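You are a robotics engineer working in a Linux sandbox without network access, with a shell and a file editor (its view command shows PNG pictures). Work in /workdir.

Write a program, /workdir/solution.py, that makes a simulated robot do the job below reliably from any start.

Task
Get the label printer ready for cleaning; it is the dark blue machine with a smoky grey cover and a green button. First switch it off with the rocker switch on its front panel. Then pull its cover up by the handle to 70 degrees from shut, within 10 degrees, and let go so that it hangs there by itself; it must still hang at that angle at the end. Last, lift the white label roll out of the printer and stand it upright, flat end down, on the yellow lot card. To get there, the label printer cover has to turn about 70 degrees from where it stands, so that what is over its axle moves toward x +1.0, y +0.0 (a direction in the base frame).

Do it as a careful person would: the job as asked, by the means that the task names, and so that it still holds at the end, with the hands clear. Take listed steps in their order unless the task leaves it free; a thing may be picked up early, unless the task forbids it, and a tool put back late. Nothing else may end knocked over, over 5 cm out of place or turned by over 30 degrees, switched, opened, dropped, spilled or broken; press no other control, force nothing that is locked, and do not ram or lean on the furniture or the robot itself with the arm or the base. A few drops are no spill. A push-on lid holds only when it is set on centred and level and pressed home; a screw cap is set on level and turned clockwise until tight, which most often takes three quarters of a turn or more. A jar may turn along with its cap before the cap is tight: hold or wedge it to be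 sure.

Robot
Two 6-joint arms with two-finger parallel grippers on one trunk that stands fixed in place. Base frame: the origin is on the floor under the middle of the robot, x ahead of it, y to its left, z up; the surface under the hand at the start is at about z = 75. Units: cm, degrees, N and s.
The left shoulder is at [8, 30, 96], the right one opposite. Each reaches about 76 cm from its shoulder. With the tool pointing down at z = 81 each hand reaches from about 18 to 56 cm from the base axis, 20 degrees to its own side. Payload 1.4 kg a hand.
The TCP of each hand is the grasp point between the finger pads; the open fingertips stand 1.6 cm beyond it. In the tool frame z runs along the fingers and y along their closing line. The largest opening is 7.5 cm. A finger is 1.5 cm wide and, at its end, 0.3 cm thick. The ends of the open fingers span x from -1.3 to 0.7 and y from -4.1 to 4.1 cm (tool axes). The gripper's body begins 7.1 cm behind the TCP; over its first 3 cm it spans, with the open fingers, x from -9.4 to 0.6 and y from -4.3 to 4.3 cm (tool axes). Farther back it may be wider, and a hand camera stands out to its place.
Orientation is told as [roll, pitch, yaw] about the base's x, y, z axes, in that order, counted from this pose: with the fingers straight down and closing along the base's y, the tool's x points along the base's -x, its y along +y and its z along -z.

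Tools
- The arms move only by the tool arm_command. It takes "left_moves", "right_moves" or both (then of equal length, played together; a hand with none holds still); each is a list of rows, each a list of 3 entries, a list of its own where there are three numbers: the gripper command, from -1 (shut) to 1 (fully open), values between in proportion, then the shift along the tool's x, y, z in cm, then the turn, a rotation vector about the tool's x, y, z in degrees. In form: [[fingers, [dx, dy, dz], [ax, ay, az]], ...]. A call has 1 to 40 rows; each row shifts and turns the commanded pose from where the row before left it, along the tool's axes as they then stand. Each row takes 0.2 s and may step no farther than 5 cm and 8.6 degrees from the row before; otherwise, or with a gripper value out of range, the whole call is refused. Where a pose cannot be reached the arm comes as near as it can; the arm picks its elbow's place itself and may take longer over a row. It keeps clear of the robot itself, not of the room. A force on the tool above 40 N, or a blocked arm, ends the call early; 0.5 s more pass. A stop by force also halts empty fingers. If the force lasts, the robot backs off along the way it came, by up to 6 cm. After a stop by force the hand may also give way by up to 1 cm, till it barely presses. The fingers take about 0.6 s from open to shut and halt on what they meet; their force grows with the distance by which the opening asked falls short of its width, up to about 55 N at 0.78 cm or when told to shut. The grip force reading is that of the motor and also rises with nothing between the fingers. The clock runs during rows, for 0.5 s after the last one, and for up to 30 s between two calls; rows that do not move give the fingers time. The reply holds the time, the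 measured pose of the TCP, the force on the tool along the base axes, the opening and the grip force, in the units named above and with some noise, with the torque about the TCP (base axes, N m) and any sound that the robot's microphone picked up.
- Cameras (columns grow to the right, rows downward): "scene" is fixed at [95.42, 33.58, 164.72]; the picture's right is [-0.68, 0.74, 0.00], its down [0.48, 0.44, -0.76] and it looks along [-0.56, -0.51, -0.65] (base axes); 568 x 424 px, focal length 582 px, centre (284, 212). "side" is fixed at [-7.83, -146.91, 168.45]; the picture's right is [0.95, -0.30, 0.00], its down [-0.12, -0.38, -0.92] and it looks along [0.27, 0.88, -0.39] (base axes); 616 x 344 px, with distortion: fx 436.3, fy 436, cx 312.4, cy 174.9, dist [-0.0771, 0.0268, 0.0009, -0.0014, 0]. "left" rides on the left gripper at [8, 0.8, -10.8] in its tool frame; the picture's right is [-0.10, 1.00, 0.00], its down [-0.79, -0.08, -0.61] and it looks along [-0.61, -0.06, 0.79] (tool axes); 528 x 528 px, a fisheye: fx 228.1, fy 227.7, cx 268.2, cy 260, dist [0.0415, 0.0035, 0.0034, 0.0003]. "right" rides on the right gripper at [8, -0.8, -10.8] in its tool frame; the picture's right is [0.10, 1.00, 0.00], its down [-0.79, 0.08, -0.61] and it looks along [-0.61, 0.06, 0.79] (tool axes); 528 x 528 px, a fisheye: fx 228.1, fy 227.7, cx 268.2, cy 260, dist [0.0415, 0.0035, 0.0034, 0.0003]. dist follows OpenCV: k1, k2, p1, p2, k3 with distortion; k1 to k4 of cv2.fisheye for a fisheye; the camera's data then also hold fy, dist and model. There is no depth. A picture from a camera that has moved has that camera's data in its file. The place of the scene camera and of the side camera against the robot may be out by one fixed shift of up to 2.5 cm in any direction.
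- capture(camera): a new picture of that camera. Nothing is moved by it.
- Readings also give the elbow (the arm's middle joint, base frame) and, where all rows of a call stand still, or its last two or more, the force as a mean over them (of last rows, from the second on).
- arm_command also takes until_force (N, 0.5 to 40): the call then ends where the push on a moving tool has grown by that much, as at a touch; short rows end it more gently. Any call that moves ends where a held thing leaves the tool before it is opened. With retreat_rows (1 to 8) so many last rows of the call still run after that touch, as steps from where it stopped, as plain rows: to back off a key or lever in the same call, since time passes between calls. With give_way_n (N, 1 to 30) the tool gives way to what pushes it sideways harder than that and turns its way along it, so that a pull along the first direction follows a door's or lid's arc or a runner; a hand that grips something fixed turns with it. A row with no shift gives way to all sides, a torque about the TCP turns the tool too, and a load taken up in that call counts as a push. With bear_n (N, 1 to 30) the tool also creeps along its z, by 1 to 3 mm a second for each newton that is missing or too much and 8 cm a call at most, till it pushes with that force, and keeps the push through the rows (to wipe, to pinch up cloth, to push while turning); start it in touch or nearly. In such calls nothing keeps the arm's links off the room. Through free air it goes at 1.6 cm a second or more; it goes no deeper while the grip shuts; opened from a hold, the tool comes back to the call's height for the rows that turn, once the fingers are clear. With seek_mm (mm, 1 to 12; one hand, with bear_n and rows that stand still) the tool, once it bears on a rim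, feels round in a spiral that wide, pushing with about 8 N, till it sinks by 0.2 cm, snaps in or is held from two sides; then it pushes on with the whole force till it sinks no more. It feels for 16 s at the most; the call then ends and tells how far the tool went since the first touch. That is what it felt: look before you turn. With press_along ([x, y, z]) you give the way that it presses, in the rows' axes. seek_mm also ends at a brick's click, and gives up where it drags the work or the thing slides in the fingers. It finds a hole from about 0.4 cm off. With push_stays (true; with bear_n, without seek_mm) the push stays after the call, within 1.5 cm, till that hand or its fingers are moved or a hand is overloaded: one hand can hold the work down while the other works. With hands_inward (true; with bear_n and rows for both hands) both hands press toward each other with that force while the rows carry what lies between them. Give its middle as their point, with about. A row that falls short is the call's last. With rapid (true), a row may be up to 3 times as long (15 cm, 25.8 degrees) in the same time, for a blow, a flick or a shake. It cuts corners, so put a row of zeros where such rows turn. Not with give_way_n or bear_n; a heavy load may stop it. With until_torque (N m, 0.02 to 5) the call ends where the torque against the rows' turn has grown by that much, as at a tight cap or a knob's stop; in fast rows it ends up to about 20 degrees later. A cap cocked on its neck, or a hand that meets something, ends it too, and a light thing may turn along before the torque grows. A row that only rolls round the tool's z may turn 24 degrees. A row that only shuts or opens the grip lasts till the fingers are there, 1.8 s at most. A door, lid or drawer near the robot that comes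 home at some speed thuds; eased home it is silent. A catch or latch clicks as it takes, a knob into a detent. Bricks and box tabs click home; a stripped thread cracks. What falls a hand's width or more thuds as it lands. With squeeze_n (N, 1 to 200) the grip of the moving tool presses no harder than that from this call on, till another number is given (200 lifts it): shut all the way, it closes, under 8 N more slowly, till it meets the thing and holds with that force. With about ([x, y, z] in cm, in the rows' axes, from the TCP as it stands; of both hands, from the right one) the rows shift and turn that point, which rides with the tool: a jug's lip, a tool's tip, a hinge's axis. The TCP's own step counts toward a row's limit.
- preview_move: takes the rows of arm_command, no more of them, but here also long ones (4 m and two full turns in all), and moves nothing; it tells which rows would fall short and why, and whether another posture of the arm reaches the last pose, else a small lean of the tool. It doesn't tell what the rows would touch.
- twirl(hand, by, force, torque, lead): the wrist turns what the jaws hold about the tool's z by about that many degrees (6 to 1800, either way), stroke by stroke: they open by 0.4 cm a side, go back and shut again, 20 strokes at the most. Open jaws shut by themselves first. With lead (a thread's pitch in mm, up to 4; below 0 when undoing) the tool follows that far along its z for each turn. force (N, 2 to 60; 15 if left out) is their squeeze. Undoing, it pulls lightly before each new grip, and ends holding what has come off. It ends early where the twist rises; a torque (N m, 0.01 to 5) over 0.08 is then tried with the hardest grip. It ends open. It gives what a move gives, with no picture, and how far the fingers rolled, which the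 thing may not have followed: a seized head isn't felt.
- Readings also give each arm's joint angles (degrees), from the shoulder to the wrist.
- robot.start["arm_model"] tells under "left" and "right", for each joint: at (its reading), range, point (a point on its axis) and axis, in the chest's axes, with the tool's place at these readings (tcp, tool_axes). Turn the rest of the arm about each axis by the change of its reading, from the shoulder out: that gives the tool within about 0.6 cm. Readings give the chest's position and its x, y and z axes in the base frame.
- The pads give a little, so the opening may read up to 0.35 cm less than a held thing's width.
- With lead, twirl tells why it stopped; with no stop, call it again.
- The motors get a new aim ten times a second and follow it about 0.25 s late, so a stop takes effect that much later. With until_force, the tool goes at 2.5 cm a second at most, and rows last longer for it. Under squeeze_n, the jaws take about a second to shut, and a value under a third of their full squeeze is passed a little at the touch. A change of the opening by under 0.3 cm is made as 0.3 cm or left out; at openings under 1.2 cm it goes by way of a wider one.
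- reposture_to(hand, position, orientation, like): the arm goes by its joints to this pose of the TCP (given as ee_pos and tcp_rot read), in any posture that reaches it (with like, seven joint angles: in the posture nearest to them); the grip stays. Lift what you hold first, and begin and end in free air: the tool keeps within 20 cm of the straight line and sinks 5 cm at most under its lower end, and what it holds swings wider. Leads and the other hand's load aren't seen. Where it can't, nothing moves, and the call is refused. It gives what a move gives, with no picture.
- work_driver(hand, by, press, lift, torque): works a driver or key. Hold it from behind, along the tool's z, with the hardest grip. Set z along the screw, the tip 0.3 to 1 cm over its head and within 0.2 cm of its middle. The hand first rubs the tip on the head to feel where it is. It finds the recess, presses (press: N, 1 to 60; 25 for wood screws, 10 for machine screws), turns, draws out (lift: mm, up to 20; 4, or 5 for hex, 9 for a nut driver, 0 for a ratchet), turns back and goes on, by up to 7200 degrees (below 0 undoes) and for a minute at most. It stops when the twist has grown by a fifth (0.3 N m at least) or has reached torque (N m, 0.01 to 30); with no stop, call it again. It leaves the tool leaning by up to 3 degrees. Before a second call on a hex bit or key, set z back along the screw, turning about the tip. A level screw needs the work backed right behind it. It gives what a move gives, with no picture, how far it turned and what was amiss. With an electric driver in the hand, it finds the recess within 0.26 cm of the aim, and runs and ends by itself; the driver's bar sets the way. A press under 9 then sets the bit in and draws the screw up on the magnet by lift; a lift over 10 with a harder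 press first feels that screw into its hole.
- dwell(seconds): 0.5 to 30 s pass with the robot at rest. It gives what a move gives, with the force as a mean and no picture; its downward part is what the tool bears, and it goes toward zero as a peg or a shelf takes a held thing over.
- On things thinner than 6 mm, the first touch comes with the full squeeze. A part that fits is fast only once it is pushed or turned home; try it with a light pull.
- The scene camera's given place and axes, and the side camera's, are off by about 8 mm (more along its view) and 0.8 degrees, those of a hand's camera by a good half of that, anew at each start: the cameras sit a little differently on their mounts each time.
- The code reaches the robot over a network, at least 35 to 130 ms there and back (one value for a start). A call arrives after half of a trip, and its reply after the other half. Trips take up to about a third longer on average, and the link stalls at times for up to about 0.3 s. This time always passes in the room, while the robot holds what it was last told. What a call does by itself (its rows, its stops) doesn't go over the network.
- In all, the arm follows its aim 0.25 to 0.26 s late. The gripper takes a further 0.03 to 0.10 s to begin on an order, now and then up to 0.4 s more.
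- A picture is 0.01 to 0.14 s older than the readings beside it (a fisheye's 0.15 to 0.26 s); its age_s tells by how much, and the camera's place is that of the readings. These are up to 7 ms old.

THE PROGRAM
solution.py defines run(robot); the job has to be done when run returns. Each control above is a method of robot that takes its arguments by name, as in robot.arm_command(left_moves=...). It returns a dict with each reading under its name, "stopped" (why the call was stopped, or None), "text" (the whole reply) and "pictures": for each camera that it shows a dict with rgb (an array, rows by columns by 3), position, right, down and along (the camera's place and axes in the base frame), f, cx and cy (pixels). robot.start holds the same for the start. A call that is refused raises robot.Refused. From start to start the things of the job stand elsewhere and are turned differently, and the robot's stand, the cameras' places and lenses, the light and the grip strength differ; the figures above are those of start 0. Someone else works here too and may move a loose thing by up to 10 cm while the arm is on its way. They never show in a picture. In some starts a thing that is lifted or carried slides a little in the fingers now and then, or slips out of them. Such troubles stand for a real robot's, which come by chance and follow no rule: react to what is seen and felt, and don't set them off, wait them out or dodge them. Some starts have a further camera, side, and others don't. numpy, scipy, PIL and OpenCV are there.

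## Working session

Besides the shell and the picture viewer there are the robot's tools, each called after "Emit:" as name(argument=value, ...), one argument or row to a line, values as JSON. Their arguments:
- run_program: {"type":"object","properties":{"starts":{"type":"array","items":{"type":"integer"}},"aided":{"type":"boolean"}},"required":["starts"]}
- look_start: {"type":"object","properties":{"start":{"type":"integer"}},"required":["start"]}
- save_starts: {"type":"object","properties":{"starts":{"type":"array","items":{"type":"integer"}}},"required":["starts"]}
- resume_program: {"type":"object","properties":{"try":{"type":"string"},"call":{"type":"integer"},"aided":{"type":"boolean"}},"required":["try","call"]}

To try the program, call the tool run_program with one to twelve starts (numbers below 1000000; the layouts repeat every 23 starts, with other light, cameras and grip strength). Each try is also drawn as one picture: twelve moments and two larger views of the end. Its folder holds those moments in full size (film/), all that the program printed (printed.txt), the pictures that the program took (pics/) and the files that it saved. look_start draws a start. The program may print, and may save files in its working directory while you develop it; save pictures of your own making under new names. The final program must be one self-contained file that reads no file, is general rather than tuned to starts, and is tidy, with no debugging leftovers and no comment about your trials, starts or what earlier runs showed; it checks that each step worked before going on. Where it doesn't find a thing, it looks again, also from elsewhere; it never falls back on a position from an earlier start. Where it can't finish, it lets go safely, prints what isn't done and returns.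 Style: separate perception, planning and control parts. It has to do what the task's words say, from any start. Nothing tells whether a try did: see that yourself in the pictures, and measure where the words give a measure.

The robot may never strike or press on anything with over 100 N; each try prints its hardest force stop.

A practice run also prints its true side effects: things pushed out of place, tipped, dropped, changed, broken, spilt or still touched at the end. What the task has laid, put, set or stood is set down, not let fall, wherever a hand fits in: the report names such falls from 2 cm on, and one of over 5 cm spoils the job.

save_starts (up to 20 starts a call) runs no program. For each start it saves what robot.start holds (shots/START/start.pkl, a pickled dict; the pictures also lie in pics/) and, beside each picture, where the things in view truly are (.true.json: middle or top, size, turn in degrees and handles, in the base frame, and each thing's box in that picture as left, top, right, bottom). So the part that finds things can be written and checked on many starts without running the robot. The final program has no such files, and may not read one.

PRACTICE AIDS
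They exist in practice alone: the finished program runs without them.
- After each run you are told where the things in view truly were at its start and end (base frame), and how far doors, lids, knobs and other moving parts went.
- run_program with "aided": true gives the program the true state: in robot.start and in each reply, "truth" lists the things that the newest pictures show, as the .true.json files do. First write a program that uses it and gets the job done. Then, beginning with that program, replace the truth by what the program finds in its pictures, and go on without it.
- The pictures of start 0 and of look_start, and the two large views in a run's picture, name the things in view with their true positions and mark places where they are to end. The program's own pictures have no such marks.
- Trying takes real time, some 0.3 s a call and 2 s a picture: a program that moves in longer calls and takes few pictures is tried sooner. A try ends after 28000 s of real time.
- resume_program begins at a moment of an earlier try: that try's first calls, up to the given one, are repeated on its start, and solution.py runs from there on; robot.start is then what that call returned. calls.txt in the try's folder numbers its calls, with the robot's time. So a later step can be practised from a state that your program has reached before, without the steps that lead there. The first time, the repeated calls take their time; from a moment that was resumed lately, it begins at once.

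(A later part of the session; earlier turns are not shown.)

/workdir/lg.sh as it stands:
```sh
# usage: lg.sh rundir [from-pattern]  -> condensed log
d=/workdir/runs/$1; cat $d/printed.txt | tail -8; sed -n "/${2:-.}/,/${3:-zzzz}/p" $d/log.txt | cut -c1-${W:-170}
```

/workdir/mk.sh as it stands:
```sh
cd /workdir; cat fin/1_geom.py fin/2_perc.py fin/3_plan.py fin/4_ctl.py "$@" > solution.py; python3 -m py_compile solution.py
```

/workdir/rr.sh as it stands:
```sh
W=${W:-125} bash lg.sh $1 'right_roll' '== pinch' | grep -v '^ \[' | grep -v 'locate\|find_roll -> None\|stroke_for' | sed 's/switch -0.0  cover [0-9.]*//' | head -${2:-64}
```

Emit:
resume_program(
  try="035_start2",
  call=96,
  aided=true,
)

```text
start 2: the program ran to its end; ended at 220 s after 70 calls; force stops 0; side effects: none; picture: runs/039_start2/film.png
truly, at the start (base frame, cm): label printer power switch middle [48.2, -11.2, 82.8], turned to 50.0 degrees (shut 0.0, open 50.0); label printer cover middle [67.9, -20.0, 92.8], turned to -0.0 degrees (shut 0.0, open 100.0); lot card middle [29.0, -17.0, 75.0], turned -85.0 degrees; label printer print button middle [49.0, -27.8, 82.9], slid to -0.0 (shut 0.0, open 0.5); date coder heat switch middle [47.3, 24.0, 81.8], turned to -0.0 degrees (shut 0.0, open 50.0); pre-inked stamp middle [35.0, -31.0, 78.9], turned -90.0 degrees; sample pouch middle [32.0, 42.0, 75.2]; check weigher power switch middle [49.2, -47.2, 82.8], turned to 50.0 degrees (shut 0.0, open 50.0); pouch sealer time dial middle [47.9, 52.0, 82.2], turned to 0.0 degrees (shut 0.0, open 120.0); packing list middle [32.0, 10.0, 75.0], its own corners [[23.9, 0.0, 75.0], [38.6, -1.0, 75.0], [40.1, 20.0, 75.0], [25.4, 21.0, 75.0]], 100% lying open; pouch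 sealer power switch middle [48.2, 59.5, 82.8], turned to 50.0 degrees (shut 0.0, open 50.0); sample pouch middle [32.0, 58.0, 75.2]; date coder arm middle [70.0, 14.0, 105.8], turned to -0.0 degrees (shut 0.0, open 34.0); pouch sealer arm middle [67.4, 55.0, 96.4], turned to -0.0 degrees (shut 0.0, open 32.0); check weigher pan middle [65.5, -58.0, 86.8], slid to -0.0 (shut -0.3, open 1.1); check weigher tare button middle [50.0, -68.0, 82.9], slid to -0.0 (shut 0.0, open 0.5)
truly, at the end (base frame, cm): label printer power switch middle [47.3, -11.2, 81.8], turned to -0.0 degrees (shut 0.0, open 50.0); label printer cover middle [75.7, -20.0, 101.8], turned to 70.0 degrees (shut 0.0, open 100.0); started label roll middle [28.7, -17.0, 77.8], turned 6.0 degrees; lot card middle [28.8, -16.8, 75.0], turned -89.0 degrees; date coder heat switch middle [47.3, 24.0, 81.8], turned to -0.0 degrees (shut 0.0, open 50.0); sample pouch middle [32.0, 42.0, 75.2]; pouch sealer time dial middle [47.9, 52.0, 82.2], turned to 0.0 degrees (shut 0.0, open 120.0); packing list middle [32.0, 10.0, 75.0], its own corners [[23.9, 0.0, 75.0], [38.6, -1.0, 75.0], [40.1, 20.0, 75.0], [25.4, 21.0, 75.0]], 100% lying open; label printer print button middle [49.0, -27.8, 82.9], slid to -0.0 (shut 0.0, open 0.5); pouch sealer power switch middle [48.2, 59.5, 82.8], turned to 50.0 degrees (shut 0.0, open 50.0); sample pouch middle [32.0, 58.0, 75.2]; pre-inked stamp middle [35.0, -31.0, 78.9], turned -90.0 degrees; check weigher power switch middle [49.2, -47.2, 82.8], turned to 50.0 degrees (shut 0.0, open 50.0); pouch sealer arm middle [67.4, 55.0, 96.4], turned to -0.0 degrees (shut 0.0, open 32.0); date coder arm middle [70.0, 14.0, 105.8], turned to -0.0 degrees (shut 0.0, open 34.0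)
truly, parts that move: label printer power switch turns from 0 (shut) to 50 (open) degrees: 50 at the start, -0 to 50 on the way, -0 at the end; label printer cover turns from 0 (shut) to 100 (open) degrees: -0 at the start, -0 to 70 on the way, 70 at the end; label printer print button slides from 0 (shut) to 5 (open) mm: -0 at the start, -0 to -0 on the way, -0 at the end; date coder heat switch turns from 0 (shut) to 50 (open) degrees: -0 at the start, -0 to -0 on the way, -0 at the end; check weigher power switch turns from 0 (shut) to 50 (open) degrees: 50 at the start, 50 to 50 on the way, 50 at the end; pouch sealer time dial turns from 0 (shut) to 120 (open) degrees: 0 at the start, 0 to 0 on the way, 0 at the end; pouch sealer power switch turns from 0 (shut) to 50 (open) degrees: 50 at the start, 50 to 50 on the way, 50 at the end; date coder arm turns from 0 (shut) to 34 (open) degrees: -0 at the start, -0 to -0 on the way, -0 at the end
done
```

```bash
cd /workdir && bash rr.sh 039_start2 60 | cut -c1-110; bash mk.sh dbg.py drop.py
```

```text
done
== right_roll P[-12.82  -0.1   -2.72]/[ 1. 90. -1.] True
t 146.5 at [-11.09  -0.12   6.39] dip 81 h 39 lag [-0.1  0.  -0.1] F [-7  0  0] w 0.0  
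  shot 5  roll [-12.7   -0.3   -0.05] 90/88.0 card [-19.8   3.   -6.4] 0/-85.0
     find_fallen_roll -> P[-12.84  -0.15  -2.72]/[-126.    2.  126.]
t 148.4 at [-10.79  -0.13   5.43] dip 80 h 39 lag [0.2 0.1 0.1] F [-2  1  2] w 0.0  
t 149.8 at [-10.81  -0.13   4.37] dip 80 h 38 lag [0.3 0.1 0.4] F [0 1 1] w 0.0  
t 151.2 at [-10.76  -0.13   2.99] dip 80 h 38 lag [0.4 0.1 0.4] F [-1  0  2] w 0.0  
t 152.2 at [-10.93  -0.18   2.72] dip 80 h 39 lag [0.3 0.1 0.2] F [0 1 2] w 0.0  
t 153.6 at [-11.08  -0.17   2.47] dip 80 h 40 lag [1.1 0.3 1.3] F [0 0 8] w 0.0  
t 155.0 at [-13.34  -0.38   2.51] dip 81 h 42 lag [1.8 0.1 0.5] F [5 0 4] w 0.0  
t 157.0 at [-13.26  -0.45   9.75] dip 82 h 45 lag [ 0.1 -0.1 -0.8] F [ 1 -1 -2] w 0.0  
t 158.8 at [-12.23   0.23  17.92] dip 88 h 15 lag [-0.2  0.2 -0.1] F [-5 -1 -2] w 7.47  
  shot 6  roll [-13.7   -0.6   -0.15] 90/88.0 card [-20.4   3.1  -6.4] 0/-89.0
     find_fallen_roll -> P[-13.88  -0.39  -2.72]/[-126.    2.  126.]
== right_roll P[-13.88  -0.39  -2.72]/[-126.    2.  126.] True
t 162.9 at [-12.4   -0.58   6.5 ] dip 81 h 40 lag [-0.4 -0.1 -0. ] F [-1  1  0] w 1.02  
  shot 7  roll [-13.7   -0.6   -0.15] 90/88.0 card [-20.4   3.1  -6.4] 0/-89.0
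     find_fallen_roll -> P[-13.91  -0.55  -2.72]/[ 1. 90. -1.]
t 164.9 at [-11.79  -0.8    5.46] dip 80 h 41 lag [ 0.1 -0.1  0.2] F [-1  0  0] w 0.0  
t 166.3 at [-11.65  -0.7    4.27] dip 80 h 41 lag [ 0.4 -0.   0.4] F [ 0 -1  2] w 0.0  
t 167.7 at [-11.77  -0.63   2.86] dip 80 h 40 lag [ 0.5 -0.1  0.3] F [1 0 2] w 0.0  
t 168.7 at [-12.04  -0.65   2.69] dip 80 h 41 lag [ 0.4 -0.1  0.2] F [1 0 2] w 0.0  
t 170.1 at [-12.24  -0.65   2.44] dip 80 h 41 lag [1.  0.1 1.2] F [-2 -1  7] w 0.0  
t 171.7 at [-2.61 -0.57  3.11] dip 76 h 28 lag [0.  0.2 0.2] F [-5  0  1] w 0.0  
t 173.7 at [-2.68 -0.7  10.06] dip 77 h 29 lag [-0.1 -0.1 -1. ] F [ 0  0 -2] w 0.0  
t 175.5 at [-11.6   -0.13  17.34] dip 89 h 3 lag [ 0.4 -0.1 -0.6] F [ 0  0 -2] w 7.5  
  shot 8  roll [-7.7  -0.7  -0.95] 0/14.0 card [-20.4   3.1  -6.4] 0/-89.0
     find_roll -> [-7.84 -0.62 -0.87]
     find_card -> P[-20.56   3.2   -6.22]/[0. 0. 1.]
== fetch_from_table [-7.84 -0.62 -0.87]
== pinch [-7.84 -0.62 -0.87] 52 40
```

Emit:
run_program(
  starts=[0,2,4,6,7,9,12,15,17,19],
  aided=true,
)

```text
start 0: the program ran to its end; ended at 257 s after 193 calls; force stops 0; side effects: none; picture: runs/040_start0/film.png
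truly, at the start (base frame, cm): label printer power switch middle [43.2, -6.2, 82.8], turned to 50.0 degrees (shut 0.0, open 50.0); label printer cover middle [62.9, -15.0, 92.8], turned to -0.0 degrees (shut 0.0, open 100.0); lot card middle [24.0, -12.0, 75.0], turned -85.0 degrees; date coder heat switch middle [42.3, 29.0, 81.8], turned to -0.0 degrees (shut 0.0, open 50.0); check weigher power switch middle [44.2, -42.2, 82.8], turned to 50.0 degrees (shut 0.0, open 50.0); pre-inked stamp middle [30.0, -26.0, 78.9], turned -90.0 degrees; packing list middle [27.0, 15.0, 75.0], its own corners [[18.9, 5.0, 75.0], [33.6, 4.0, 75.0], [35.1, 25.0, 75.0], [20.4, 26.0, 75.0]], 100% lying open; sample pouch middle [27.0, 47.0, 75.2]; pouch sealer time dial middle [42.9, 57.0, 82.2], turned to 0.0 degrees (shut 0.0, open 120.0); check weigher pan middle [60.5, -53.0, 86.8], slid to -0.0 (shut -0.3, open 1.1); date coder arm middle [65.0, 19.0, 105.8], turned to -0.0 degrees (shut 0.0, open 34.0); check weigher tare button middle [45.0, -63.0, 82.9], slid to -0.0 (shut 0.0, open 0.5); pouch sealer power switch middle [43.2, 64.5, 82.8], turned to 50.0 degrees (shut 0.0, open 50.0); sample pouch middle [27.0, 63.0, 75.2]; pouch sealer arm middle [62.4, 60.0, 96.4], turned to -0.0 degrees (shut 0.0, open 32.0); weighing cup middle [82.0, -31.5, 79.0], turned -90.0 degrees
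truly, at the end (base frame, cm): label printer power switch middle [42.3, -6.2, 81.8], turned to -0.0 degrees (shut 0.0, open 50.0); label printer cover middle [71.2, -15.0, 101.9], turned to 72.8 degrees (shut 0.0, open 100.0); started label roll middle [24.1, -12.3, 77.8], turned 68.0 degrees; lot card middle [24.1, -11.9, 75.0], turned -85.0 degrees; date coder heat switch middle [42.3, 29.0, 81.8], turned to -0.0 degrees (shut 0.0, open 50.0); packing list middle [27.0, 15.0, 75.0], its own corners [[18.9, 5.0, 75.0], [33.6, 4.0, 75.0], [35.1, 25.0, 75.0], [20.4, 26.0, 75.0]], 100% lying open; sample pouch middle [27.0, 47.0, 75.2]; label printer print button middle [44.0, -22.8, 82.9], slid to -0.0 (shut 0.0, open 0.5); pouch sealer time dial middle [42.9, 57.0, 82.2], turned to 0.0 degrees (shut 0.0, open 120.0); pre-inked stamp middle [30.0, -26.0, 78.9], turned -90.0 degrees; date coder arm middle [65.0, 19.0, 105.8], turned to -0.0 degrees (shut 0.0, open 34.0); pouch sealer power switch middle [43.2, 64.5, 82.8], turned to 50.0 degrees (shut 0.0, open 50.0); check weigher power switch middle [44.2, -42.2, 82.8], turned to 50.0 degrees (shut 0.0, open 50.0); sample pouch middle [27.0, 63.0, 75.2]; pouch sealer arm middle [62.4, 60.0, 96.4], turned to -0.0 degrees (shut 0.0, open 32.0)
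truly, parts that move: label printer power switch turns from 0 (shut) to 50 (open) degrees: 50 at the start, -0 to 50 on the way, -0 at the end; label printer cover turns from 0 (shut) to 100 (open) degrees: -0 at the start, -0 to 72.8 on the way, 72.8 at the end; date coder heat switch turns from 0 (shut) to 50 (open) degrees: -0 at the start, -0 to -0 on the way, -0 at the end; check weigher power switch turns from 0 (shut) to 50 (open) degrees: 50 at the start, 50 to 50 on the way, 50 at the end; pouch sealer time dial turns from 0 (shut) to 120 (open) degrees: 0 at the start, 0 to 0 on the way, 0 at the end; check weigher pan slides from -3 (shut) to 11 (open) mm: -0 at the start, -0 to -0 on the way, -0 at the end; date coder arm turns from 0 (shut) to 34 (open) degrees: -0 at the start, -0 to -0 on the way, -0 at the end; check weigher tare button slides from 0 (shut) to 5 (open) mm: -0 at the start, -0 to -0 on the way, -0 at the end
drop at 16.7
The printer is off, its cover hangs at 73 degrees and the roll stands on the lot card.

start 2: the program ran to its end; ended at 175 s after 131 calls; force stops 0; side effects: none; picture: runs/040_start2/film.png
truly, at the start (base frame, cm): label printer power switch middle [48.2, -11.2, 82.8], turned to 50.0 degrees (shut 0.0, open 50.0); label printer cover middle [67.9, -20.0, 92.8], turned to -0.0 degrees (shut 0.0, open 100.0); lot card middle [29.0, -17.0, 75.0], turned -85.0 degrees; label printer print button middle [49.0, -27.8, 82.9], slid to -0.0 (shut 0.0, open 0.5); date coder heat switch middle [47.3, 24.0, 81.8], turned to -0.0 degrees (shut 0.0, open 50.0); pre-inked stamp middle [35.0, -31.0, 78.9], turned -90.0 degrees; sample pouch middle [32.0, 42.0, 75.2]; check weigher power switch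 middle [49.2, -47.2, 82.8], turned to 50.0 degrees (shut 0.0, open 50.0); pouch sealer time dial middle [47.9, 52.0, 82.2], turned to 0.0 degrees (shut 0.0, open 120.0); packing list middle [32.0, 10.0, 75.0], its own corners [[23.9, 0.0, 75.0], [38.6, -1.0, 75.0], [40.1, 20.0, 75.0], [25.4, 21.0, 75.0]], 100% lying open; pouch sealer power switch middle [48.2, 59.5, 82.8], turned to 50.0 degrees (shut 0.0, open 50.0); sample pouch middle [32.0, 58.0, 75.2]; date coder arm middle [70.0, 14.0, 105.8], turned to -0.0 degrees (shut 0.0, open 34.0); pouch sealer arm middle [67.4, 55.0, 96.4], turned to -0.0 degrees (shut 0.0, open 32.0); check weigher pan middle [65.5, -58.0, 86.8], slid to -0.0 (shut -0.3, open 1.1); check weigher tare button middle [50.0, -68.0, 82.9], slid to -0.0 (shut 0.0, open 0.5)
truly, at the end (base frame, cm): label printer power switch middle [47.3, -11.2, 81.8], turned to -0.0 degrees (shut 0.0, open 50.0); label printer cover middle [75.5, -20.0, 101.7], turned to 68.8 degrees (shut 0.0, open 100.0); started label roll middle [29.0, -17.0, 77.8], turned 20.0 degrees; lot card middle [29.0, -17.0, 75.0], turned -85.0 degrees; date coder heat switch middle [47.3, 24.0, 81.8], turned to -0.0 degrees (shut 0.0, open 50.0); sample pouch middle [32.0, 42.0, 75.2]; pouch sealer time dial middle [47.9, 52.0, 82.2], turned to 0.0 degrees (shut 0.0, open 120.0); packing list middle [32.0, 10.0, 75.0], its own corners [[23.9, 0.0, 75.0], [38.6, -1.0, 75.0], [40.1, 20.0, 75.0], [25.4, 21.0, 75.0]], 100% lying open; label printer print button middle [49.0, -27.8, 82.9], slid to -0.0 (shut 0.0, open 0.5); pouch sealer power switch middle [48.2, 59.5, 82.8], turned to 50.0 degrees (shut 0.0, open 50.0); sample pouch middle [32.0, 58.0, 75.2]; pre-inked stamp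 middle [35.0, -31.0, 78.9], turned -90.0 degrees; check weigher power switch middle [49.2, -47.2, 82.8], turned to 50.0 degrees (shut 0.0, open 50.0); pouch sealer arm middle [67.4, 55.0, 96.4], turned to -0.0 degrees (shut 0.0, open 32.0); date coder arm middle [70.0, 14.0, 105.8], turned to -0.0 degrees (shut 0.0, open 34.0)
truly, parts that move: label printer power switch turns from 0 (shut) to 50 (open) degrees: 50 at the start, -0 to 50 on the way, -0 at the end; label printer cover turns from 0 (shut) to 100 (open) degrees: -0 at the start, -0 to 68.9 on the way, 68.8 at the end; label printer print button slides from 0 (shut) to 5 (open) mm: -0 at the start, -0 to -0 on the way, -0 at the end; date coder heat switch turns from 0 (shut) to 50 (open) degrees: -0 at the start, -0 to -0 on the way, -0 at the end; check weigher power switch turns from 0 (shut) to 50 (open) degrees: 50 at the start, 50 to 50 on the way, 50 at the end; pouch sealer time dial turns from 0 (shut) to 120 (open) degrees: 0 at the start, 0 to 0 on the way, 0 at the end; pouch sealer power switch turns from 0 (shut) to 50 (open) degrees: 50 at the start, 50 to 50 on the way, 50 at the end; date coder arm turns from 0 (shut) to 34 (open) degrees: -0 at the start, -0 to -0 on the way, -0 at the end
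drop at 36.4
The printer is off, its cover hangs at 69 degrees and the roll stands on the lot card.

start 4: the program ran to its end; ended at 250 s after 195 calls; force stops 1, the hardest at 45 N; side effects: none; picture: runs/040_start4/film.png
truly, at the start (base frame, cm): label printer power switch middle [43.2, -11.2, 82.8], turned to 50.0 degrees (shut 0.0, open 50.0); label printer cover middle [62.9, -20.0, 92.8], turned to -0.0 degrees (shut 0.0, open 100.0); lot card middle [24.0, -17.0, 75.0], turned -85.0 degrees; label printer print button middle [44.0, -27.8, 82.9], slid to -0.0 (shut 0.0, open 0.5); date coder heat switch middle [42.3, 24.0, 81.8], turned to -0.0 degrees (shut 0.0, open 50.0); pre-inked stamp middle [30.0, -31.0, 78.9], turned -90.0 degrees; check weigher power switch middle [44.2, -47.2, 82.8], turned to 50.0 degrees (shut 0.0, open 50.0); sample pouch middle [27.0, 42.0, 75.2]; pouch sealer time dial middle [42.9, 52.0, 82.2], turned to 0.0 degrees (shut 0.0, open 120.0); packing list middle [27.0, 10.0, 75.0], its own corners [[18.9, 0.0, 75.0], [33.6, -1.0, 75.0], [35.1, 20.0, 75.0], [20.4, 21.0, 75.0]], 100% lying open; pouch sealer power switch middle [43.2, 59.5, 82.8], turned to 50.0 degrees (shut 0.0, open 50.0); sample pouch middle [27.0, 58.0, 75.2]; pouch sealer arm middle [62.4, 55.0, 96.4], turned to -0.0 degrees (shut 0.0, open 32.0); date coder arm middle [65.0, 14.0, 105.8], turned to -0.0 degrees (shut 0.0, open 34.0); check weigher pan middle [60.5, -58.0, 86.8], slid to -0.0 (shut -0.3, open 1.1); check weigher tare button middle [45.0, -68.0, 82.9], slid to -0.0 (shut 0.0, open 0.5)
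truly, at the end (base frame, cm): label printer power switch middle [42.3, -11.2, 81.8], turned to -0.0 degrees (shut 0.0, open 50.0); label printer cover middle [71.3, -20.0, 101.9], turned to 73.3 degrees (shut 0.0, open 100.0); started label roll middle [22.9, -17.2, 77.8], turned 136.0 degrees; lot card middle [23.0, -16.9, 75.0], turned -89.0 degrees; date coder heat switch middle [42.3, 24.0, 81.8], turned to -0.0 degrees (shut 0.0, open 50.0); sample pouch middle [27.0, 42.0, 75.2]; pouch sealer time dial middle [42.9, 52.0, 82.2], turned to 0.0 degrees (shut 0.0, open 120.0); label printer print button middle [44.0, -27.8, 82.9], slid to -0.0 (shut 0.0, open 0.5); packing list middle [27.0, 10.0, 75.0], its own corners [[18.9, 0.0, 75.0], [33.6, -1.0, 75.0], [35.1, 20.0, 75.0], [20.4, 21.0, 75.0]], 100% lying open; pouch sealer power switch middle [43.2, 59.5, 82.8], turned to 50.0 degrees (shut 0.0, open 50.0); pre-inked stamp middle [30.0, -31.0, 78.9], turned -90.0 degrees; sample pouch middle [27.0, 58.0, 75.2]; pouch sealer arm middle [62.4, 55.0, 96.4], turned to -0.0 degrees (shut 0.0, open 32.0); date coder arm middle [65.0, 14.0, 105.8], turned to -0.0 degrees (shut 0.0, open 34.0); check weigher power switch middle [44.2, -47.2, 82.8], turned to 50.0 degrees (shut 0.0, open 50.0)
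truly, parts that move: label printer power switch turns from 0 (shut) to 50 (open) degrees: 50 at the start, -0 to 50 on the way, -0 at the end; label printer cover turns from 0 (shut) to 100 (open) degrees: -0 at the start, -0 to 73.3 on the way, 73.3 at the end; label printer print button slides from 0 (shut) to 5 (open) mm: -0 at the start, -0 to -0 on the way, -0 at the end; date coder heat switch turns from 0 (shut) to 50 (open) degrees: -0 at the start, -0 to -0 on the way, -0 at the end; check weigher power switch turns from 0 (shut) to 50 (open) degrees: 50 at the start, 50 to 50 on the way, 50 at the end; pouch sealer time dial turns from 0 (shut) to 120 (open) degrees: 0 at the start, 0 to 0 on the way, 0 at the end; pouch sealer power switch turns from 0 (shut) to 50 (open) degrees: 50 at the start, 50 to 50 on the way, 50 at the end; pouch sealer arm turns from 0 (shut) to 32 (open) degrees: -0 at the start, -0 to -0 on the way, -0 at the end
drop at 32.3
The printer is off, its cover hangs at 73 degrees and the roll stands on the lot card.

start 6: the program ran to its end; ended at 209 s after 146 calls; force stops 0; side effects: none; picture: runs/040_start6/film.png
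truly, at the start (base frame, cm): label printer power switch middle [48.2, -1.2, 82.8], turned to 50.0 degrees (shut 0.0, open 50.0); label printer cover middle [67.9, -10.0, 92.8], turned to -0.0 degrees (shut 0.0, open 100.0); lot card middle [29.0, -7.0, 75.0], turned -85.0 degrees; date coder heat switch middle [47.3, 34.0, 81.8], turned to -0.0 degrees (shut 0.0, open 50.0); check weigher power switch middle [49.2, -37.2, 82.8], turned to 50.0 degrees (shut 0.0, open 50.0); pre-inked stamp middle [35.0, -21.0, 78.9], turned -90.0 degrees; label printer print button middle [49.0, -17.8, 82.9], slid to -0.0 (shut 0.0, open 0.5); packing list middle [32.0, 20.0, 75.0], its own corners [[23.9, 10.0, 75.0], [38.6, 9.0, 75.0], [40.1, 30.0, 75.0], [25.4, 31.0, 75.0]], 100% lying open; sample pouch middle [32.0, 52.0, 75.2]; check weigher tare button middle [50.0, -58.0, 82.9], slid to -0.0 (shut 0.0, open 0.5); check weigher pan middle [65.5, -48.0, 86.8], slid to -0.0 (shut -0.3, open 1.1); pouch sealer time dial middle [47.9, 62.0, 82.2], turned to 0.0 degrees (shut 0.0, open 120.0); date coder arm middle [70.0, 24.0, 105.8], turned to -0.0 degrees (shut 0.0, open 34.0); pouch sealer power switch middle [48.2, 69.5, 82.8], turned to 50.0 degrees (shut 0.0, open 50.0); sample pouch middle [32.0, 68.0, 75.2]; code scanner power switch middle [49.2, -72.0, 82.8], turned to 50.0 degrees (shut 0.0, open 50.0)
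truly, at the end (base frame, cm): label printer power switch middle [47.3, -1.2, 81.8], turned to -0.0 degrees (shut 0.0, open 50.0); label printer cover middle [75.8, -10.0, 101.8], turned to 70.5 degrees (shut 0.0, open 100.0); started label roll middle [29.0, -6.9, 77.8], turned -170.0 degrees; lot card middle [29.1, -6.9, 75.0], turned -85.0 degrees; date coder heat switch middle [47.3, 34.0, 81.8], turned to -0.0 degrees (shut 0.0, open 50.0); packing list middle [32.0, 20.0, 75.0], its own corners [[23.9, 10.0, 75.0], [38.6, 9.0, 75.0], [40.1, 30.0, 75.0], [25.4, 31.0, 75.0]], 100% lying open; label printer print button middle [49.0, -17.8, 82.9], slid to -0.0 (shut 0.0, open 0.5); sample pouch middle [32.0, 52.0, 75.2]; pre-inked stamp middle [35.0, -21.0, 78.9], turned -90.0 degrees; pouch sealer time dial middle [47.9, 62.0, 82.2], turned to 0.0 degrees (shut 0.0, open 120.0); date coder arm middle [70.0, 24.0, 105.8], turned to -0.0 degrees (shut 0.0, open 34.0); check weigher power switch middle [49.2, -37.2, 82.8], turned to 50.0 degrees (shut 0.0, open 50.0); pouch sealer power switch middle [48.2, 69.5, 82.8], turned to 50.0 degrees (shut 0.0, open 50.0); sample pouch middle [32.0, 68.0, 75.2]
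truly, parts that move: label printer power switch turns from 0 (shut) to 50 (open) degrees: 50 at the start, -0 to 50 on the way, -0 at the end; label printer cover turns from 0 (shut) to 100 (open) degrees: -0 at the start, -0 to 70.5 on the way, 70.5 at the end; date coder heat switch turns from 0 (shut) to 50 (open) degrees: -0 at the start, -0 to -0 on the way, -0 at the end; check weigher power switch turns from 0 (shut) to 50 (open) degrees: 50 at the start, 50 to 50 on the way, 50 at the end; label printer print button slides from 0 (shut) to 5 (open) mm: -0 at the start, -0 to -0 on the way, -0 at the end; check weigher tare button slides from 0 (shut) to 5 (open) mm: -0 at the start, -0 to -0 on the way, -0 at the end; check weigher pan slides from -3 (shut) to 11 (open) mm: -0 at the start, -0 to -0 on the way, -0 at the end; pouch sealer time dial turns from 0 (shut) to 120 (open) degrees: 0 at the start, 0 to 0 on the way, 0 at the end
drop at 17.6
The printer is off, its cover hangs at 70 degrees and the roll stands on the lot card.

start 7: the program ran to its end; ended at 222 s after 155 calls; force stops 0; side effects: label roll in tipped; picture: runs/040_start7/film.png
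truly, at the start (base frame, cm): label printer power switch middle [48.2, -1.2, 82.8], turned to 50.0 degrees (shut 0.0, open 50.0); label printer cover middle [67.9, -10.0, 92.8], turned to -0.0 degrees (shut 0.0, open 100.0); lot card middle [29.0, -7.0, 75.0], turned -85.0 degrees; date coder heat switch middle [47.3, 34.0, 81.8], turned to -0.0 degrees (shut 0.0, open 50.0); check weigher power switch middle [49.2, -37.2, 82.8], turned to 50.0 degrees (shut 0.0, open 50.0); pre-inked stamp middle [35.0, -21.0, 78.9], turned -90.0 degrees; label printer print button middle [49.0, -17.8, 82.9], slid to -0.0 (shut 0.0, open 0.5); packing list middle [32.0, 20.0, 75.0], its own corners [[23.9, 10.0, 75.0], [38.6, 9.0, 75.0], [40.1, 30.0, 75.0], [25.4, 31.0, 75.0]], 100% lying open; sample pouch middle [32.0, 52.0, 75.2]; check weigher tare button middle [50.0, -58.0, 82.9], slid to -0.0 (shut 0.0, open 0.5); check weigher pan middle [65.5, -48.0, 86.8], slid to -0.0 (shut -0.3, open 1.1); pouch sealer time dial middle [47.9, 62.0, 82.2], turned to 0.0 degrees (shut 0.0, open 120.0); date coder arm middle [70.0, 24.0, 105.8], turned to -0.0 degrees (shut 0.0, open 34.0); pouch sealer power switch middle [48.2, 69.5, 82.8], turned to 50.0 degrees (shut 0.0, open 50.0); sample pouch middle [32.0, 68.0, 75.2]; code scanner power switch middle [49.2, -72.0, 82.8], turned to 50.0 degrees (shut 0.0, open 50.0)
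truly, at the end (base frame, cm): label printer power switch middle [47.3, -1.2, 81.8], turned to -0.0 degrees (shut 0.0, open 50.0); label printer cover middle [75.5, -10.0, 101.7], turned to 69.1 degrees (shut 0.0, open 100.0); started label roll middle [28.9, -6.9, 77.8], turned 58.0 degrees; lot card middle [29.1, -6.9, 75.0], turned -85.0 degrees; date coder heat switch middle [47.3, 34.0, 81.8], turned to -0.0 degrees (shut 0.0, open 50.0); packing list middle [32.0, 20.0, 75.0], its own corners [[23.9, 10.0, 75.0], [38.6, 9.0, 75.0], [40.1, 30.0, 75.0], [25.4, 31.0, 75.0]], 100% lying open; label printer print button middle [49.0, -17.8, 82.9], slid to -0.0 (shut 0.0, open 0.5); sample pouch middle [32.0, 52.0, 75.2]; pre-inked stamp middle [35.0, -21.0, 78.9], turned -90.0 degrees; pouch sealer time dial middle [47.9, 62.0, 82.2], turned to 0.0 degrees (shut 0.0, open 120.0); date coder arm middle [70.0, 24.0, 105.8], turned to -0.0 degrees (shut 0.0, open 34.0); check weigher power switch middle [49.2, -37.2, 82.8], turned to 50.0 degrees (shut 0.0, open 50.0); pouch sealer power switch middle [48.2, 69.5, 82.8], turned to 50.0 degrees (shut 0.0, open 50.0); sample pouch middle [32.0, 68.0, 75.2]
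truly, parts that move: label printer power switch turns from 0 (shut) to 50 (open) degrees: 50 at the start, -0 to 50 on the way, -0 at the end; label printer cover turns from 0 (shut) to 100 (open) degrees: -0 at the start, -0 to 69.1 on the way, 69.1 at the end; date coder heat switch turns from 0 (shut) to 50 (open) degrees: -0 at the start, -0 to -0 on the way, -0 at the end; check weigher power switch turns from 0 (shut) to 50 (open) degrees: 50 at the start, 50 to 50 on the way, 50 at the end; label printer print button slides from 0 (shut) to 5 (open) mm: -0 at the start, -0 to -0 on the way, -0 at the end; check weigher tare button slides from 0 (shut) to 5 (open) mm: -0 at the start, -0 to -0 on the way, -0 at the end; check weigher pan slides from -3 (shut) to 11 (open) mm: -0 at the start, -0 to -0 on the way, -0 at the end; pouch sealer time dial turns from 0 (shut) to 120 (open) degrees: 0 at the start, 0 to 0 on the way, 0 at the end
drop at 27.7
The printer is off, its cover hangs at 69 degrees and the roll stands on the lot card.

start 9: the program ran to its end; ended at 267 s after 204 calls; force stops 2, the hardest at 46 N; side effects: none; picture: runs/040_start9/film.png
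truly, at the start (base frame, cm): label printer power switch middle [48.2, -1.2, 82.8], turned to 50.0 degrees (shut 0.0, open 50.0); label printer cover middle [67.9, -10.0, 92.8], turned to -0.0 degrees (shut 0.0, open 100.0); lot card middle [29.0, -7.0, 75.0], turned -85.0 degrees; date coder heat switch middle [47.3, 34.0, 81.8], turned to -0.0 degrees (shut 0.0, open 50.0); check weigher power switch middle [49.2, -37.2, 82.8], turned to 50.0 degrees (shut 0.0, open 50.0); pre-inked stamp middle [35.0, -21.0, 78.9], turned -90.0 degrees; label printer print button middle [49.0, -17.8, 82.9], slid to -0.0 (shut 0.0, open 0.5); packing list middle [32.0, 20.0, 75.0], its own corners [[23.9, 10.0, 75.0], [38.6, 9.0, 75.0], [40.1, 30.0, 75.0], [25.4, 31.0, 75.0]], 100% lying open; sample pouch middle [32.0, 52.0, 75.2]; check weigher tare button middle [50.0, -58.0, 82.9], slid to -0.0 (shut 0.0, open 0.5); check weigher pan middle [65.5, -48.0, 86.8], slid to -0.0 (shut -0.3, open 1.1); pouch sealer time dial middle [47.9, 62.0, 82.2], turned to 0.0 degrees (shut 0.0, open 120.0); date coder arm middle [70.0, 24.0, 105.8], turned to -0.0 degrees (shut 0.0, open 34.0); pouch sealer power switch middle [48.2, 69.5, 82.8], turned to 50.0 degrees (shut 0.0, open 50.0); sample pouch middle [32.0, 68.0, 75.2]; code scanner power switch middle [49.2, -72.0, 82.8], turned to 50.0 degrees (shut 0.0, open 50.0)
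truly, at the end (base frame, cm): label printer power switch middle [47.3, -1.2, 81.8], turned to -0.0 degrees (shut 0.0, open 50.0); label printer cover middle [75.4, -10.0, 101.7], turned to 68.3 degrees (shut 0.0, open 100.0); started label roll middle [29.1, -6.9, 77.8], turned -58.0 degrees; lot card middle [29.2, -6.7, 75.0], turned -85.0 degrees; date coder heat switch middle [47.3, 34.0, 81.8], turned to -0.0 degrees (shut 0.0, open 50.0); packing list middle [32.0, 20.0, 75.0], its own corners [[23.9, 10.0, 75.0], [38.6, 9.0, 75.0], [40.1, 30.0, 75.0], [25.4, 31.0, 75.0]], 100% lying open; label printer print button middle [49.0, -17.8, 82.9], slid to -0.0 (shut 0.0, open 0.5); sample pouch middle [32.0, 52.0, 75.2]; pre-inked stamp middle [35.0, -21.0, 78.9], turned -90.0 degrees; pouch sealer time dial middle [47.9, 62.0, 82.2], turned to 0.0 degrees (shut 0.0, open 120.0); date coder arm middle [70.0, 24.0, 105.8], turned to -0.0 degrees (shut 0.0, open 34.0); check weigher power switch middle [49.2, -37.2, 82.8], turned to 50.0 degrees (shut 0.0, open 50.0); pouch sealer power switch middle [48.2, 69.5, 82.8], turned to 50.0 degrees (shut 0.0, open 50.0); sample pouch middle [32.0, 68.0, 75.2]
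truly, parts that move: label printer power switch turns from 0 (shut) to 50 (open) degrees: 50 at the start, -0 to 50 on the way, -0 at the end; label printer cover turns from 0 (shut) to 100 (open) degrees: -0 at the start, -0 to 69.6 on the way, 68.3 at the end; date coder heat switch turns from 0 (shut) to 50 (open) degrees: -0 at the start, -0 to -0 on the way, -0 at the end; check weigher power switch turns from 0 (shut) to 50 (open) degrees: 50 at the start, 50 to 50 on the way, 50 at the end; label printer print button slides from 0 (shut) to 5 (open) mm: -0 at the start, -0 to -0 on the way, -0 at the end; check weigher tare button slides from 0 (shut) to 5 (open) mm: -0 at the start, -0 to -0 on the way, -0 at the end; check weigher pan slides from -3 (shut) to 11 (open) mm: -0 at the start, -0 to -0 on the way, -0 at the end; pouch sealer time dial turns from 0 (shut) to 120 (open) degrees: 0 at the start, 0 to 0 on the way, 0 at the end
drop at 16.4
The printer is off, its cover hangs at 69 degrees and the roll stands on the lot card.

start 12: the program ran to its end; ended at 195 s after 150 calls; force stops 1, the hardest at 40 N; side effects: label roll in tipped; picture: runs/040_start12/film.png
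truly, at the start (base frame, cm): label printer power switch middle [48.2, -1.2, 82.8], turned to 50.0 degrees (shut 0.0, open 50.0); label printer cover middle [67.9, -10.0, 92.8], turned to -0.0 degrees (shut 0.0, open 100.0); lot card middle [29.0, -7.0, 75.0], turned -85.0 degrees; date coder heat switch middle [47.3, 34.0, 81.8], turned to -0.0 degrees (shut 0.0, open 50.0); check weigher power switch middle [49.2, -37.2, 82.8], turned to 50.0 degrees (shut 0.0, open 50.0); pre-inked stamp middle [35.0, -21.0, 78.9], turned -90.0 degrees; label printer print button middle [49.0, -17.8, 82.9], slid to -0.0 (shut 0.0, open 0.5); packing list middle [32.0, 20.0, 75.0], its own corners [[23.9, 10.0, 75.0], [38.6, 9.0, 75.0], [40.1, 30.0, 75.0], [25.4, 31.0, 75.0]], 100% lying open; sample pouch middle [32.0, 52.0, 75.2]; check weigher tare button middle [50.0, -58.0, 82.9], slid to -0.0 (shut 0.0, open 0.5); check weigher pan middle [65.5, -48.0, 86.8], slid to -0.0 (shut -0.3, open 1.1); pouch sealer time dial middle [47.9, 62.0, 82.2], turned to 0.0 degrees (shut 0.0, open 120.0); date coder arm middle [70.0, 24.0, 105.8], turned to -0.0 degrees (shut 0.0, open 34.0); pouch sealer power switch middle [48.2, 69.5, 82.8], turned to 50.0 degrees (shut 0.0, open 50.0); sample pouch middle [32.0, 68.0, 75.2]; code scanner power switch middle [49.2, -72.0, 82.8], turned to 50.0 degrees (shut 0.0, open 50.0)
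truly, at the end (base frame, cm): label printer power switch middle [47.3, -1.2, 81.8], turned to -0.0 degrees (shut 0.0, open 50.0); label printer cover middle [75.6, -10.0, 101.7], turned to 69.3 degrees (shut 0.0, open 100.0); started label roll middle [28.9, -7.2, 77.8], turned 109.0 degrees; lot card middle [29.0, -7.0, 75.0], turned -85.0 degrees; date coder heat switch middle [47.3, 34.0, 81.8], turned to -0.0 degrees (shut 0.0, open 50.0); packing list middle [32.0, 20.0, 75.0], its own corners [[23.9, 10.0, 75.0], [38.6, 9.0, 75.0], [40.1, 30.0, 75.0], [25.4, 31.0, 75.0]], 100% lying open; label printer print button middle [49.0, -17.8, 82.9], slid to -0.0 (shut 0.0, open 0.5); sample pouch middle [32.0, 52.0, 75.2]; pre-inked stamp middle [35.0, -21.0, 78.9], turned -90.0 degrees; pouch sealer time dial middle [47.9, 62.0, 82.2], turned to 0.0 degrees (shut 0.0, open 120.0); date coder arm middle [70.0, 24.0, 105.8], turned to -0.0 degrees (shut 0.0, open 34.0); check weigher power switch middle [49.2, -37.2, 82.8], turned to 50.0 degrees (shut 0.0, open 50.0); pouch sealer power switch middle [48.2, 69.5, 82.8], turned to 50.0 degrees (shut 0.0, open 50.0); sample pouch middle [32.0, 68.0, 75.2]
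truly, parts that move: label printer power switch turns from 0 (shut) to 50 (open) degrees: 50 at the start, -0 to 50 on the way, -0 at the end; label printer cover turns from 0 (shut) to 100 (open) degrees: -0 at the start, -0 to 69.7 on the way, 69.3 at the end; date coder heat switch turns from 0 (shut) to 50 (open) degrees: -0 at the start, -0 to -0 on the way, -0 at the end; check weigher power switch turns from 0 (shut) to 50 (open) degrees: 50 at the start, 50 to 50 on the way, 50 at the end; label printer print button slides from 0 (shut) to 5 (open) mm: -0 at the start, -0 to -0 on the way, -0 at the end; check weigher tare button slides from 0 (shut) to 5 (open) mm: -0 at the start, -0 to -0 on the way, -0 at the end; check weigher pan slides from -3 (shut) to 11 (open) mm: -0 at the start, -0 to -0 on the way, -0 at the end; pouch sealer time dial turns from 0 (shut) to 120 (open) degrees: 0 at the start, 0 to 0 on the way, 0 at the end
drop at 27.0
The printer is off, its cover hangs at 72 degrees and the roll stands on the lot card.

start 15: the program ran to its end; ended at 255 s after 182 calls; force stops 0; side effects: none; picture: runs/040_start15/film.png
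truly, at the start (base frame, cm): label printer power switch middle [48.2, -1.2, 82.8], turned to 50.0 degrees (shut 0.0, open 50.0); label printer cover middle [67.9, -10.0, 92.8], turned to -0.0 degrees (shut 0.0, open 100.0); lot card middle [29.0, -7.0, 75.0], turned -85.0 degrees; date coder heat switch middle [47.3, 34.0, 81.8], turned to -0.0 degrees (shut 0.0, open 50.0); pre-inked stamp middle [35.0, -21.0, 78.9], turned -90.0 degrees; label printer print button middle [49.0, -17.8, 82.9], slid to -0.0 (shut 0.0, open 0.5); packing list middle [32.0, 20.0, 75.0], its own corners [[23.9, 10.0, 75.0], [38.6, 9.0, 75.0], [40.1, 30.0, 75.0], [25.4, 31.0, 75.0]], 100% lying open; sample pouch middle [32.0, 52.0, 75.2]; check weigher tare button middle [50.0, -58.0, 82.9], slid to -0.0 (shut 0.0, open 0.5); check weigher pan middle [65.5, -48.0, 86.8], slid to -0.0 (shut -0.3, open 1.1); pouch sealer time dial middle [47.9, 62.0, 82.2], turned to 0.0 degrees (shut 0.0, open 120.0); date coder arm middle [70.0, 24.0, 105.8], turned to -0.0 degrees (shut 0.0, open 34.0); pouch sealer power switch middle [48.2, 69.5, 82.8], turned to 50.0 degrees (shut 0.0, open 50.0); sample pouch middle [32.0, 68.0, 75.2]; code scanner power switch middle [49.2, -72.0, 82.8], turned to 50.0 degrees (shut 0.0, open 50.0)
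truly, at the end (base frame, cm): label printer power switch middle [47.3, -1.2, 81.8], turned to -0.0 degrees (shut 0.0, open 50.0); label printer cover middle [75.4, -10.0, 101.7], turned to 68.5 degrees (shut 0.0, open 100.0); started label roll middle [29.0, -7.0, 77.8], turned 22.0 degrees; lot card middle [29.0, -7.0, 75.0], turned -85.0 degrees; date coder heat switch middle [47.3, 34.0, 81.8], turned to -0.0 degrees (shut 0.0, open 50.0); packing list middle [32.0, 20.0, 75.0], its own corners [[23.9, 10.0, 75.0], [38.6, 9.0, 75.0], [40.1, 30.0, 75.0], [25.4, 31.0, 75.0]], 100% lying open; label printer print button middle [49.0, -17.8, 82.9], slid to -0.0 (shut 0.0, open 0.5); sample pouch middle [32.0, 52.0, 75.2]; pre-inked stamp middle [35.0, -21.1, 78.9], turned -88.0 degrees; pouch sealer time dial middle [47.9, 62.0, 82.2], turned to 0.0 degrees (shut 0.0, open 120.0); date coder arm middle [70.0, 24.0, 105.8], turned to -0.0 degrees (shut 0.0, open 34.0); check weigher power switch middle [49.2, -37.2, 82.8], turned to 50.0 degrees (shut 0.0, open 50.0); pouch sealer power switch middle [48.2, 69.5, 82.8], turned to 50.0 degrees (shut 0.0, open 50.0); sample pouch middle [32.0, 68.0, 75.2]
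truly, parts that move: label printer power switch turns from 0 (shut) to 50 (open) degrees: 50 at the start, -0 to 50 on the way, -0 at the end; label printer cover turns from 0 (shut) to 100 (open) degrees: -0 at the start, -0 to 68.8 on the way, 68.5 at the end; date coder heat switch turns from 0 (shut) to 50 (open) degrees: -0 at the start, -0 to -0 on the way, -0 at the end; label printer print button slides from 0 (shut) to 5 (open) mm: -0 at the start, -0 to -0 on the way, -0 at the end; check weigher tare button slides from 0 (shut) to 5 (open) mm: -0 at the start, -0 to -0 on the way, -0 at the end; check weigher pan slides from -3 (shut) to 11 (open) mm: -0 at the start, -0 to -0 on the way, -0 at the end; pouch sealer time dial turns from 0 (shut) to 120 (open) degrees: 0 at the start, 0 to 0 on the way, 0 at the end; date coder arm turns from 0 (shut) to 34 (open) degrees: -0 at the start, -0 to -0 on the way, -0 at the end
drop at 20.7
The printer is off, its cover hangs at 70 degrees and the roll stands on the lot card.

start 17: the program ran to its end; ended at 206 s after 167 calls; force stops 1, the hardest at 40 N; side effects: none; picture: runs/040_start17/film.png
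truly, at the start (base frame, cm): label printer power switch middle [48.2, -1.2, 82.8], turned to 50.0 degrees (shut 0.0, open 50.0); label printer cover middle [67.9, -10.0, 92.8], turned to -0.0 degrees (shut 0.0, open 100.0); lot card middle [29.0, -7.0, 75.0], turned -85.0 degrees; date coder heat switch middle [47.3, 34.0, 81.8], turned to -0.0 degrees (shut 0.0, open 50.0); check weigher power switch middle [49.2, -37.2, 82.8], turned to 50.0 degrees (shut 0.0, open 50.0); pre-inked stamp middle [35.0, -21.0, 78.9], turned -90.0 degrees; label printer print button middle [49.0, -17.8, 82.9], slid to -0.0 (shut 0.0, open 0.5); packing list middle [32.0, 20.0, 75.0], its own corners [[23.9, 10.0, 75.0], [38.6, 9.0, 75.0], [40.1, 30.0, 75.0], [25.4, 31.0, 75.0]], 100% lying open; sample pouch middle [32.0, 52.0, 75.2]; check weigher tare button middle [50.0, -58.0, 82.9], slid to -0.0 (shut 0.0, open 0.5); check weigher pan middle [65.5, -48.0, 86.8], slid to -0.0 (shut -0.3, open 1.1); pouch sealer time dial middle [47.9, 62.0, 82.2], turned to 0.0 degrees (shut 0.0, open 120.0); date coder arm middle [70.0, 24.0, 105.8], turned to -0.0 degrees (shut 0.0, open 34.0); pouch sealer power switch middle [48.2, 69.5, 82.8], turned to 50.0 degrees (shut 0.0, open 50.0); sample pouch middle [32.0, 68.0, 75.2]; code scanner power switch middle [49.2, -72.0, 82.8], turned to 50.0 degrees (shut 0.0, open 50.0)
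truly, at the end (base frame, cm): label printer power switch middle [47.3, -1.2, 81.8], turned to -0.0 degrees (shut 0.0, open 50.0); label printer cover middle [75.4, -10.0, 101.7], turned to 68.5 degrees (shut 0.0, open 100.0); started label roll middle [26.2, -7.6, 77.8], turned -85.0 degrees; lot card middle [26.2, -7.3, 75.0], turned -82.0 degrees; date coder heat switch middle [47.3, 34.0, 81.8], turned to -0.0 degrees (shut 0.0, open 50.0); packing list middle [32.0, 20.0, 75.0], its own corners [[23.9, 10.0, 75.0], [38.6, 9.0, 75.0], [40.1, 30.0, 75.0], [25.4, 31.0, 75.0]], 100% lying open; label printer print button middle [49.0, -17.8, 82.9], slid to -0.0 (shut 0.0, open 0.5); sample pouch middle [32.0, 52.0, 75.2]; pre-inked stamp middle [35.0, -21.0, 78.9], turned -90.0 degrees; pouch sealer time dial middle [47.9, 62.0, 82.2], turned to 0.0 degrees (shut 0.0, open 120.0); date coder arm middle [70.0, 24.0, 105.8], turned to -0.0 degrees (shut 0.0, open 34.0); check weigher power switch middle [49.2, -37.2, 82.8], turned to 50.0 degrees (shut 0.0, open 50.0); pouch sealer power switch middle [48.2, 69.5, 82.8], turned to 50.0 degrees (shut 0.0, open 50.0); sample pouch middle [32.0, 68.0, 75.2]
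truly, parts that move: label printer power switch turns from 0 (shut) to 50 (open) degrees: 50 at the start, -0 to 50 on the way, -0 at the end; label printer cover turns from 0 (shut) to 100 (open) degrees: -0 at the start, -0 to 68.8 on the way, 68.5 at the end; date coder heat switch turns from 0 (shut) to 50 (open) degrees: -0 at the start, -0 to -0 on the way, -0 at the end; check weigher power switch turns from 0 (shut) to 50 (open) degrees: 50 at the start, 50 to 50 on the way, 50 at the end; label printer print button slides from 0 (shut) to 5 (open) mm: -0 at the start, -0 to -0 on the way, -0 at the end; check weigher tare button slides from 0 (shut) to 5 (open) mm: -0 at the start, -0 to -0 on the way, -0 at the end; check weigher pan slides from -3 (shut) to 11 (open) mm: -0 at the start, -0 to -0 on the way, -0 at the end; pouch sealer time dial turns from 0 (shut) to 120 (open) degrees: 0 at the start, 0 to 0 on the way, 0 at the end
drop at 20.2
The printer is off, its cover hangs at 70 degrees and the roll stands on the lot card.

start 19: the program ran to its end; ended at 248 s after 177 calls; force stops 0; side effects: none; picture: runs/040_start19/film.png
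truly, at the start (base frame, cm): label printer power switch middle [48.2, -1.2, 82.8], turned to 50.0 degrees (shut 0.0, open 50.0); label printer cover middle [67.9, -10.0, 92.8], turned to -0.0 degrees (shut 0.0, open 100.0); lot card middle [29.0, -7.0, 75.0], turned -85.0 degrees; date coder heat switch middle [47.3, 34.0, 81.8], turned to -0.0 degrees (shut 0.0, open 50.0); check weigher power switch middle [49.2, -37.2, 82.8], turned to 50.0 degrees (shut 0.0, open 50.0); pre-inked stamp middle [35.0, -21.0, 78.9], turned -90.0 degrees; label printer print button middle [49.0, -17.8, 82.9], slid to -0.0 (shut 0.0, open 0.5); packing list middle [32.0, 20.0, 75.0], its own corners [[23.9, 10.0, 75.0], [38.6, 9.0, 75.0], [40.1, 30.0, 75.0], [25.4, 31.0, 75.0]], 100% lying open; sample pouch middle [32.0, 52.0, 75.2]; check weigher tare button middle [50.0, -58.0, 82.9], slid to -0.0 (shut 0.0, open 0.5); check weigher pan middle [65.5, -48.0, 86.8], slid to -0.0 (shut -0.3, open 1.1); pouch sealer time dial middle [47.9, 62.0, 82.2], turned to 0.0 degrees (shut 0.0, open 120.0); date coder arm middle [70.0, 24.0, 105.8], turned to -0.0 degrees (shut 0.0, open 34.0); pouch sealer power switch middle [48.2, 69.5, 82.8], turned to 50.0 degrees (shut 0.0, open 50.0); sample pouch middle [32.0, 68.0, 75.2]; code scanner power switch middle [49.2, -72.0, 82.8], turned to 50.0 degrees (shut 0.0, open 50.0)
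truly, at the end (base frame, cm): label printer power switch middle [47.3, -1.2, 81.8], turned to -0.0 degrees (shut 0.0, open 50.0); label printer cover middle [75.4, -10.0, 101.7], turned to 68.1 degrees (shut 0.0, open 100.0); started label roll middle [28.8, -6.4, 77.8], turned 74.0 degrees; lot card middle [28.7, -6.5, 75.0], turned -88.0 degrees; date coder heat switch middle [47.3, 34.0, 81.8], turned to -0.0 degrees (shut 0.0, open 50.0); packing list middle [32.0, 20.0, 75.0], its own corners [[23.9, 10.0, 75.0], [38.6, 9.0, 75.0], [40.1, 30.0, 75.0], [25.4, 31.0, 75.0]], 100% lying open; label printer print button middle [49.0, -17.8, 82.9], slid to -0.0 (shut 0.0, open 0.5); sample pouch middle [32.0, 52.0, 75.2]; pre-inked stamp middle [35.0, -21.0, 78.9], turned -90.0 degrees; pouch sealer time dial middle [47.9, 62.0, 82.2], turned to 0.0 degrees (shut 0.0, open 120.0); date coder arm middle [70.0, 24.0, 105.8], turned to -0.0 degrees (shut 0.0, open 34.0); check weigher power switch middle [49.2, -37.2, 82.8], turned to 50.0 degrees (shut 0.0, open 50.0); pouch sealer power switch middle [48.2, 69.5, 82.8], turned to 50.0 degrees (shut 0.0, open 50.0); sample pouch middle [32.0, 68.0, 75.2]
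truly, parts that move: label printer power switch turns from 0 (shut) to 50 (open) degrees: 50 at the start, -0 to 50 on the way, -0 at the end; label printer cover turns from 0 (shut) to 100 (open) degrees: -0 at the start, -0 to 68.2 on the way, 68.1 at the end; date coder heat switch turns from 0 (shut) to 50 (open) degrees: -0 at the start, -0 to -0 on the way, -0 at the end; check weigher power switch turns from 0 (shut) to 50 (open) degrees: 50 at the start, 50 to 50 on the way, 50 at the end; label printer print button slides from 0 (shut) to 5 (open) mm: -0 at the start, -0 to -0 on the way, -0 at the end; check weigher tare button slides from 0 (shut) to 5 (open) mm: -0 at the start, -0 to -0 on the way, -0 at the end; check weigher pan slides from -3 (shut) to 11 (open) mm: -0 at the start, -0 to -0 on the way, -0 at the end; pouch sealer time dial turns from 0 (shut) to 120 (open) degrees: 0 at the start, 0 to 0 on the way, 0 at the end
drop at 35.1
The printer is off, its cover hangs at 69 degrees and the roll stands on the lot card.
```

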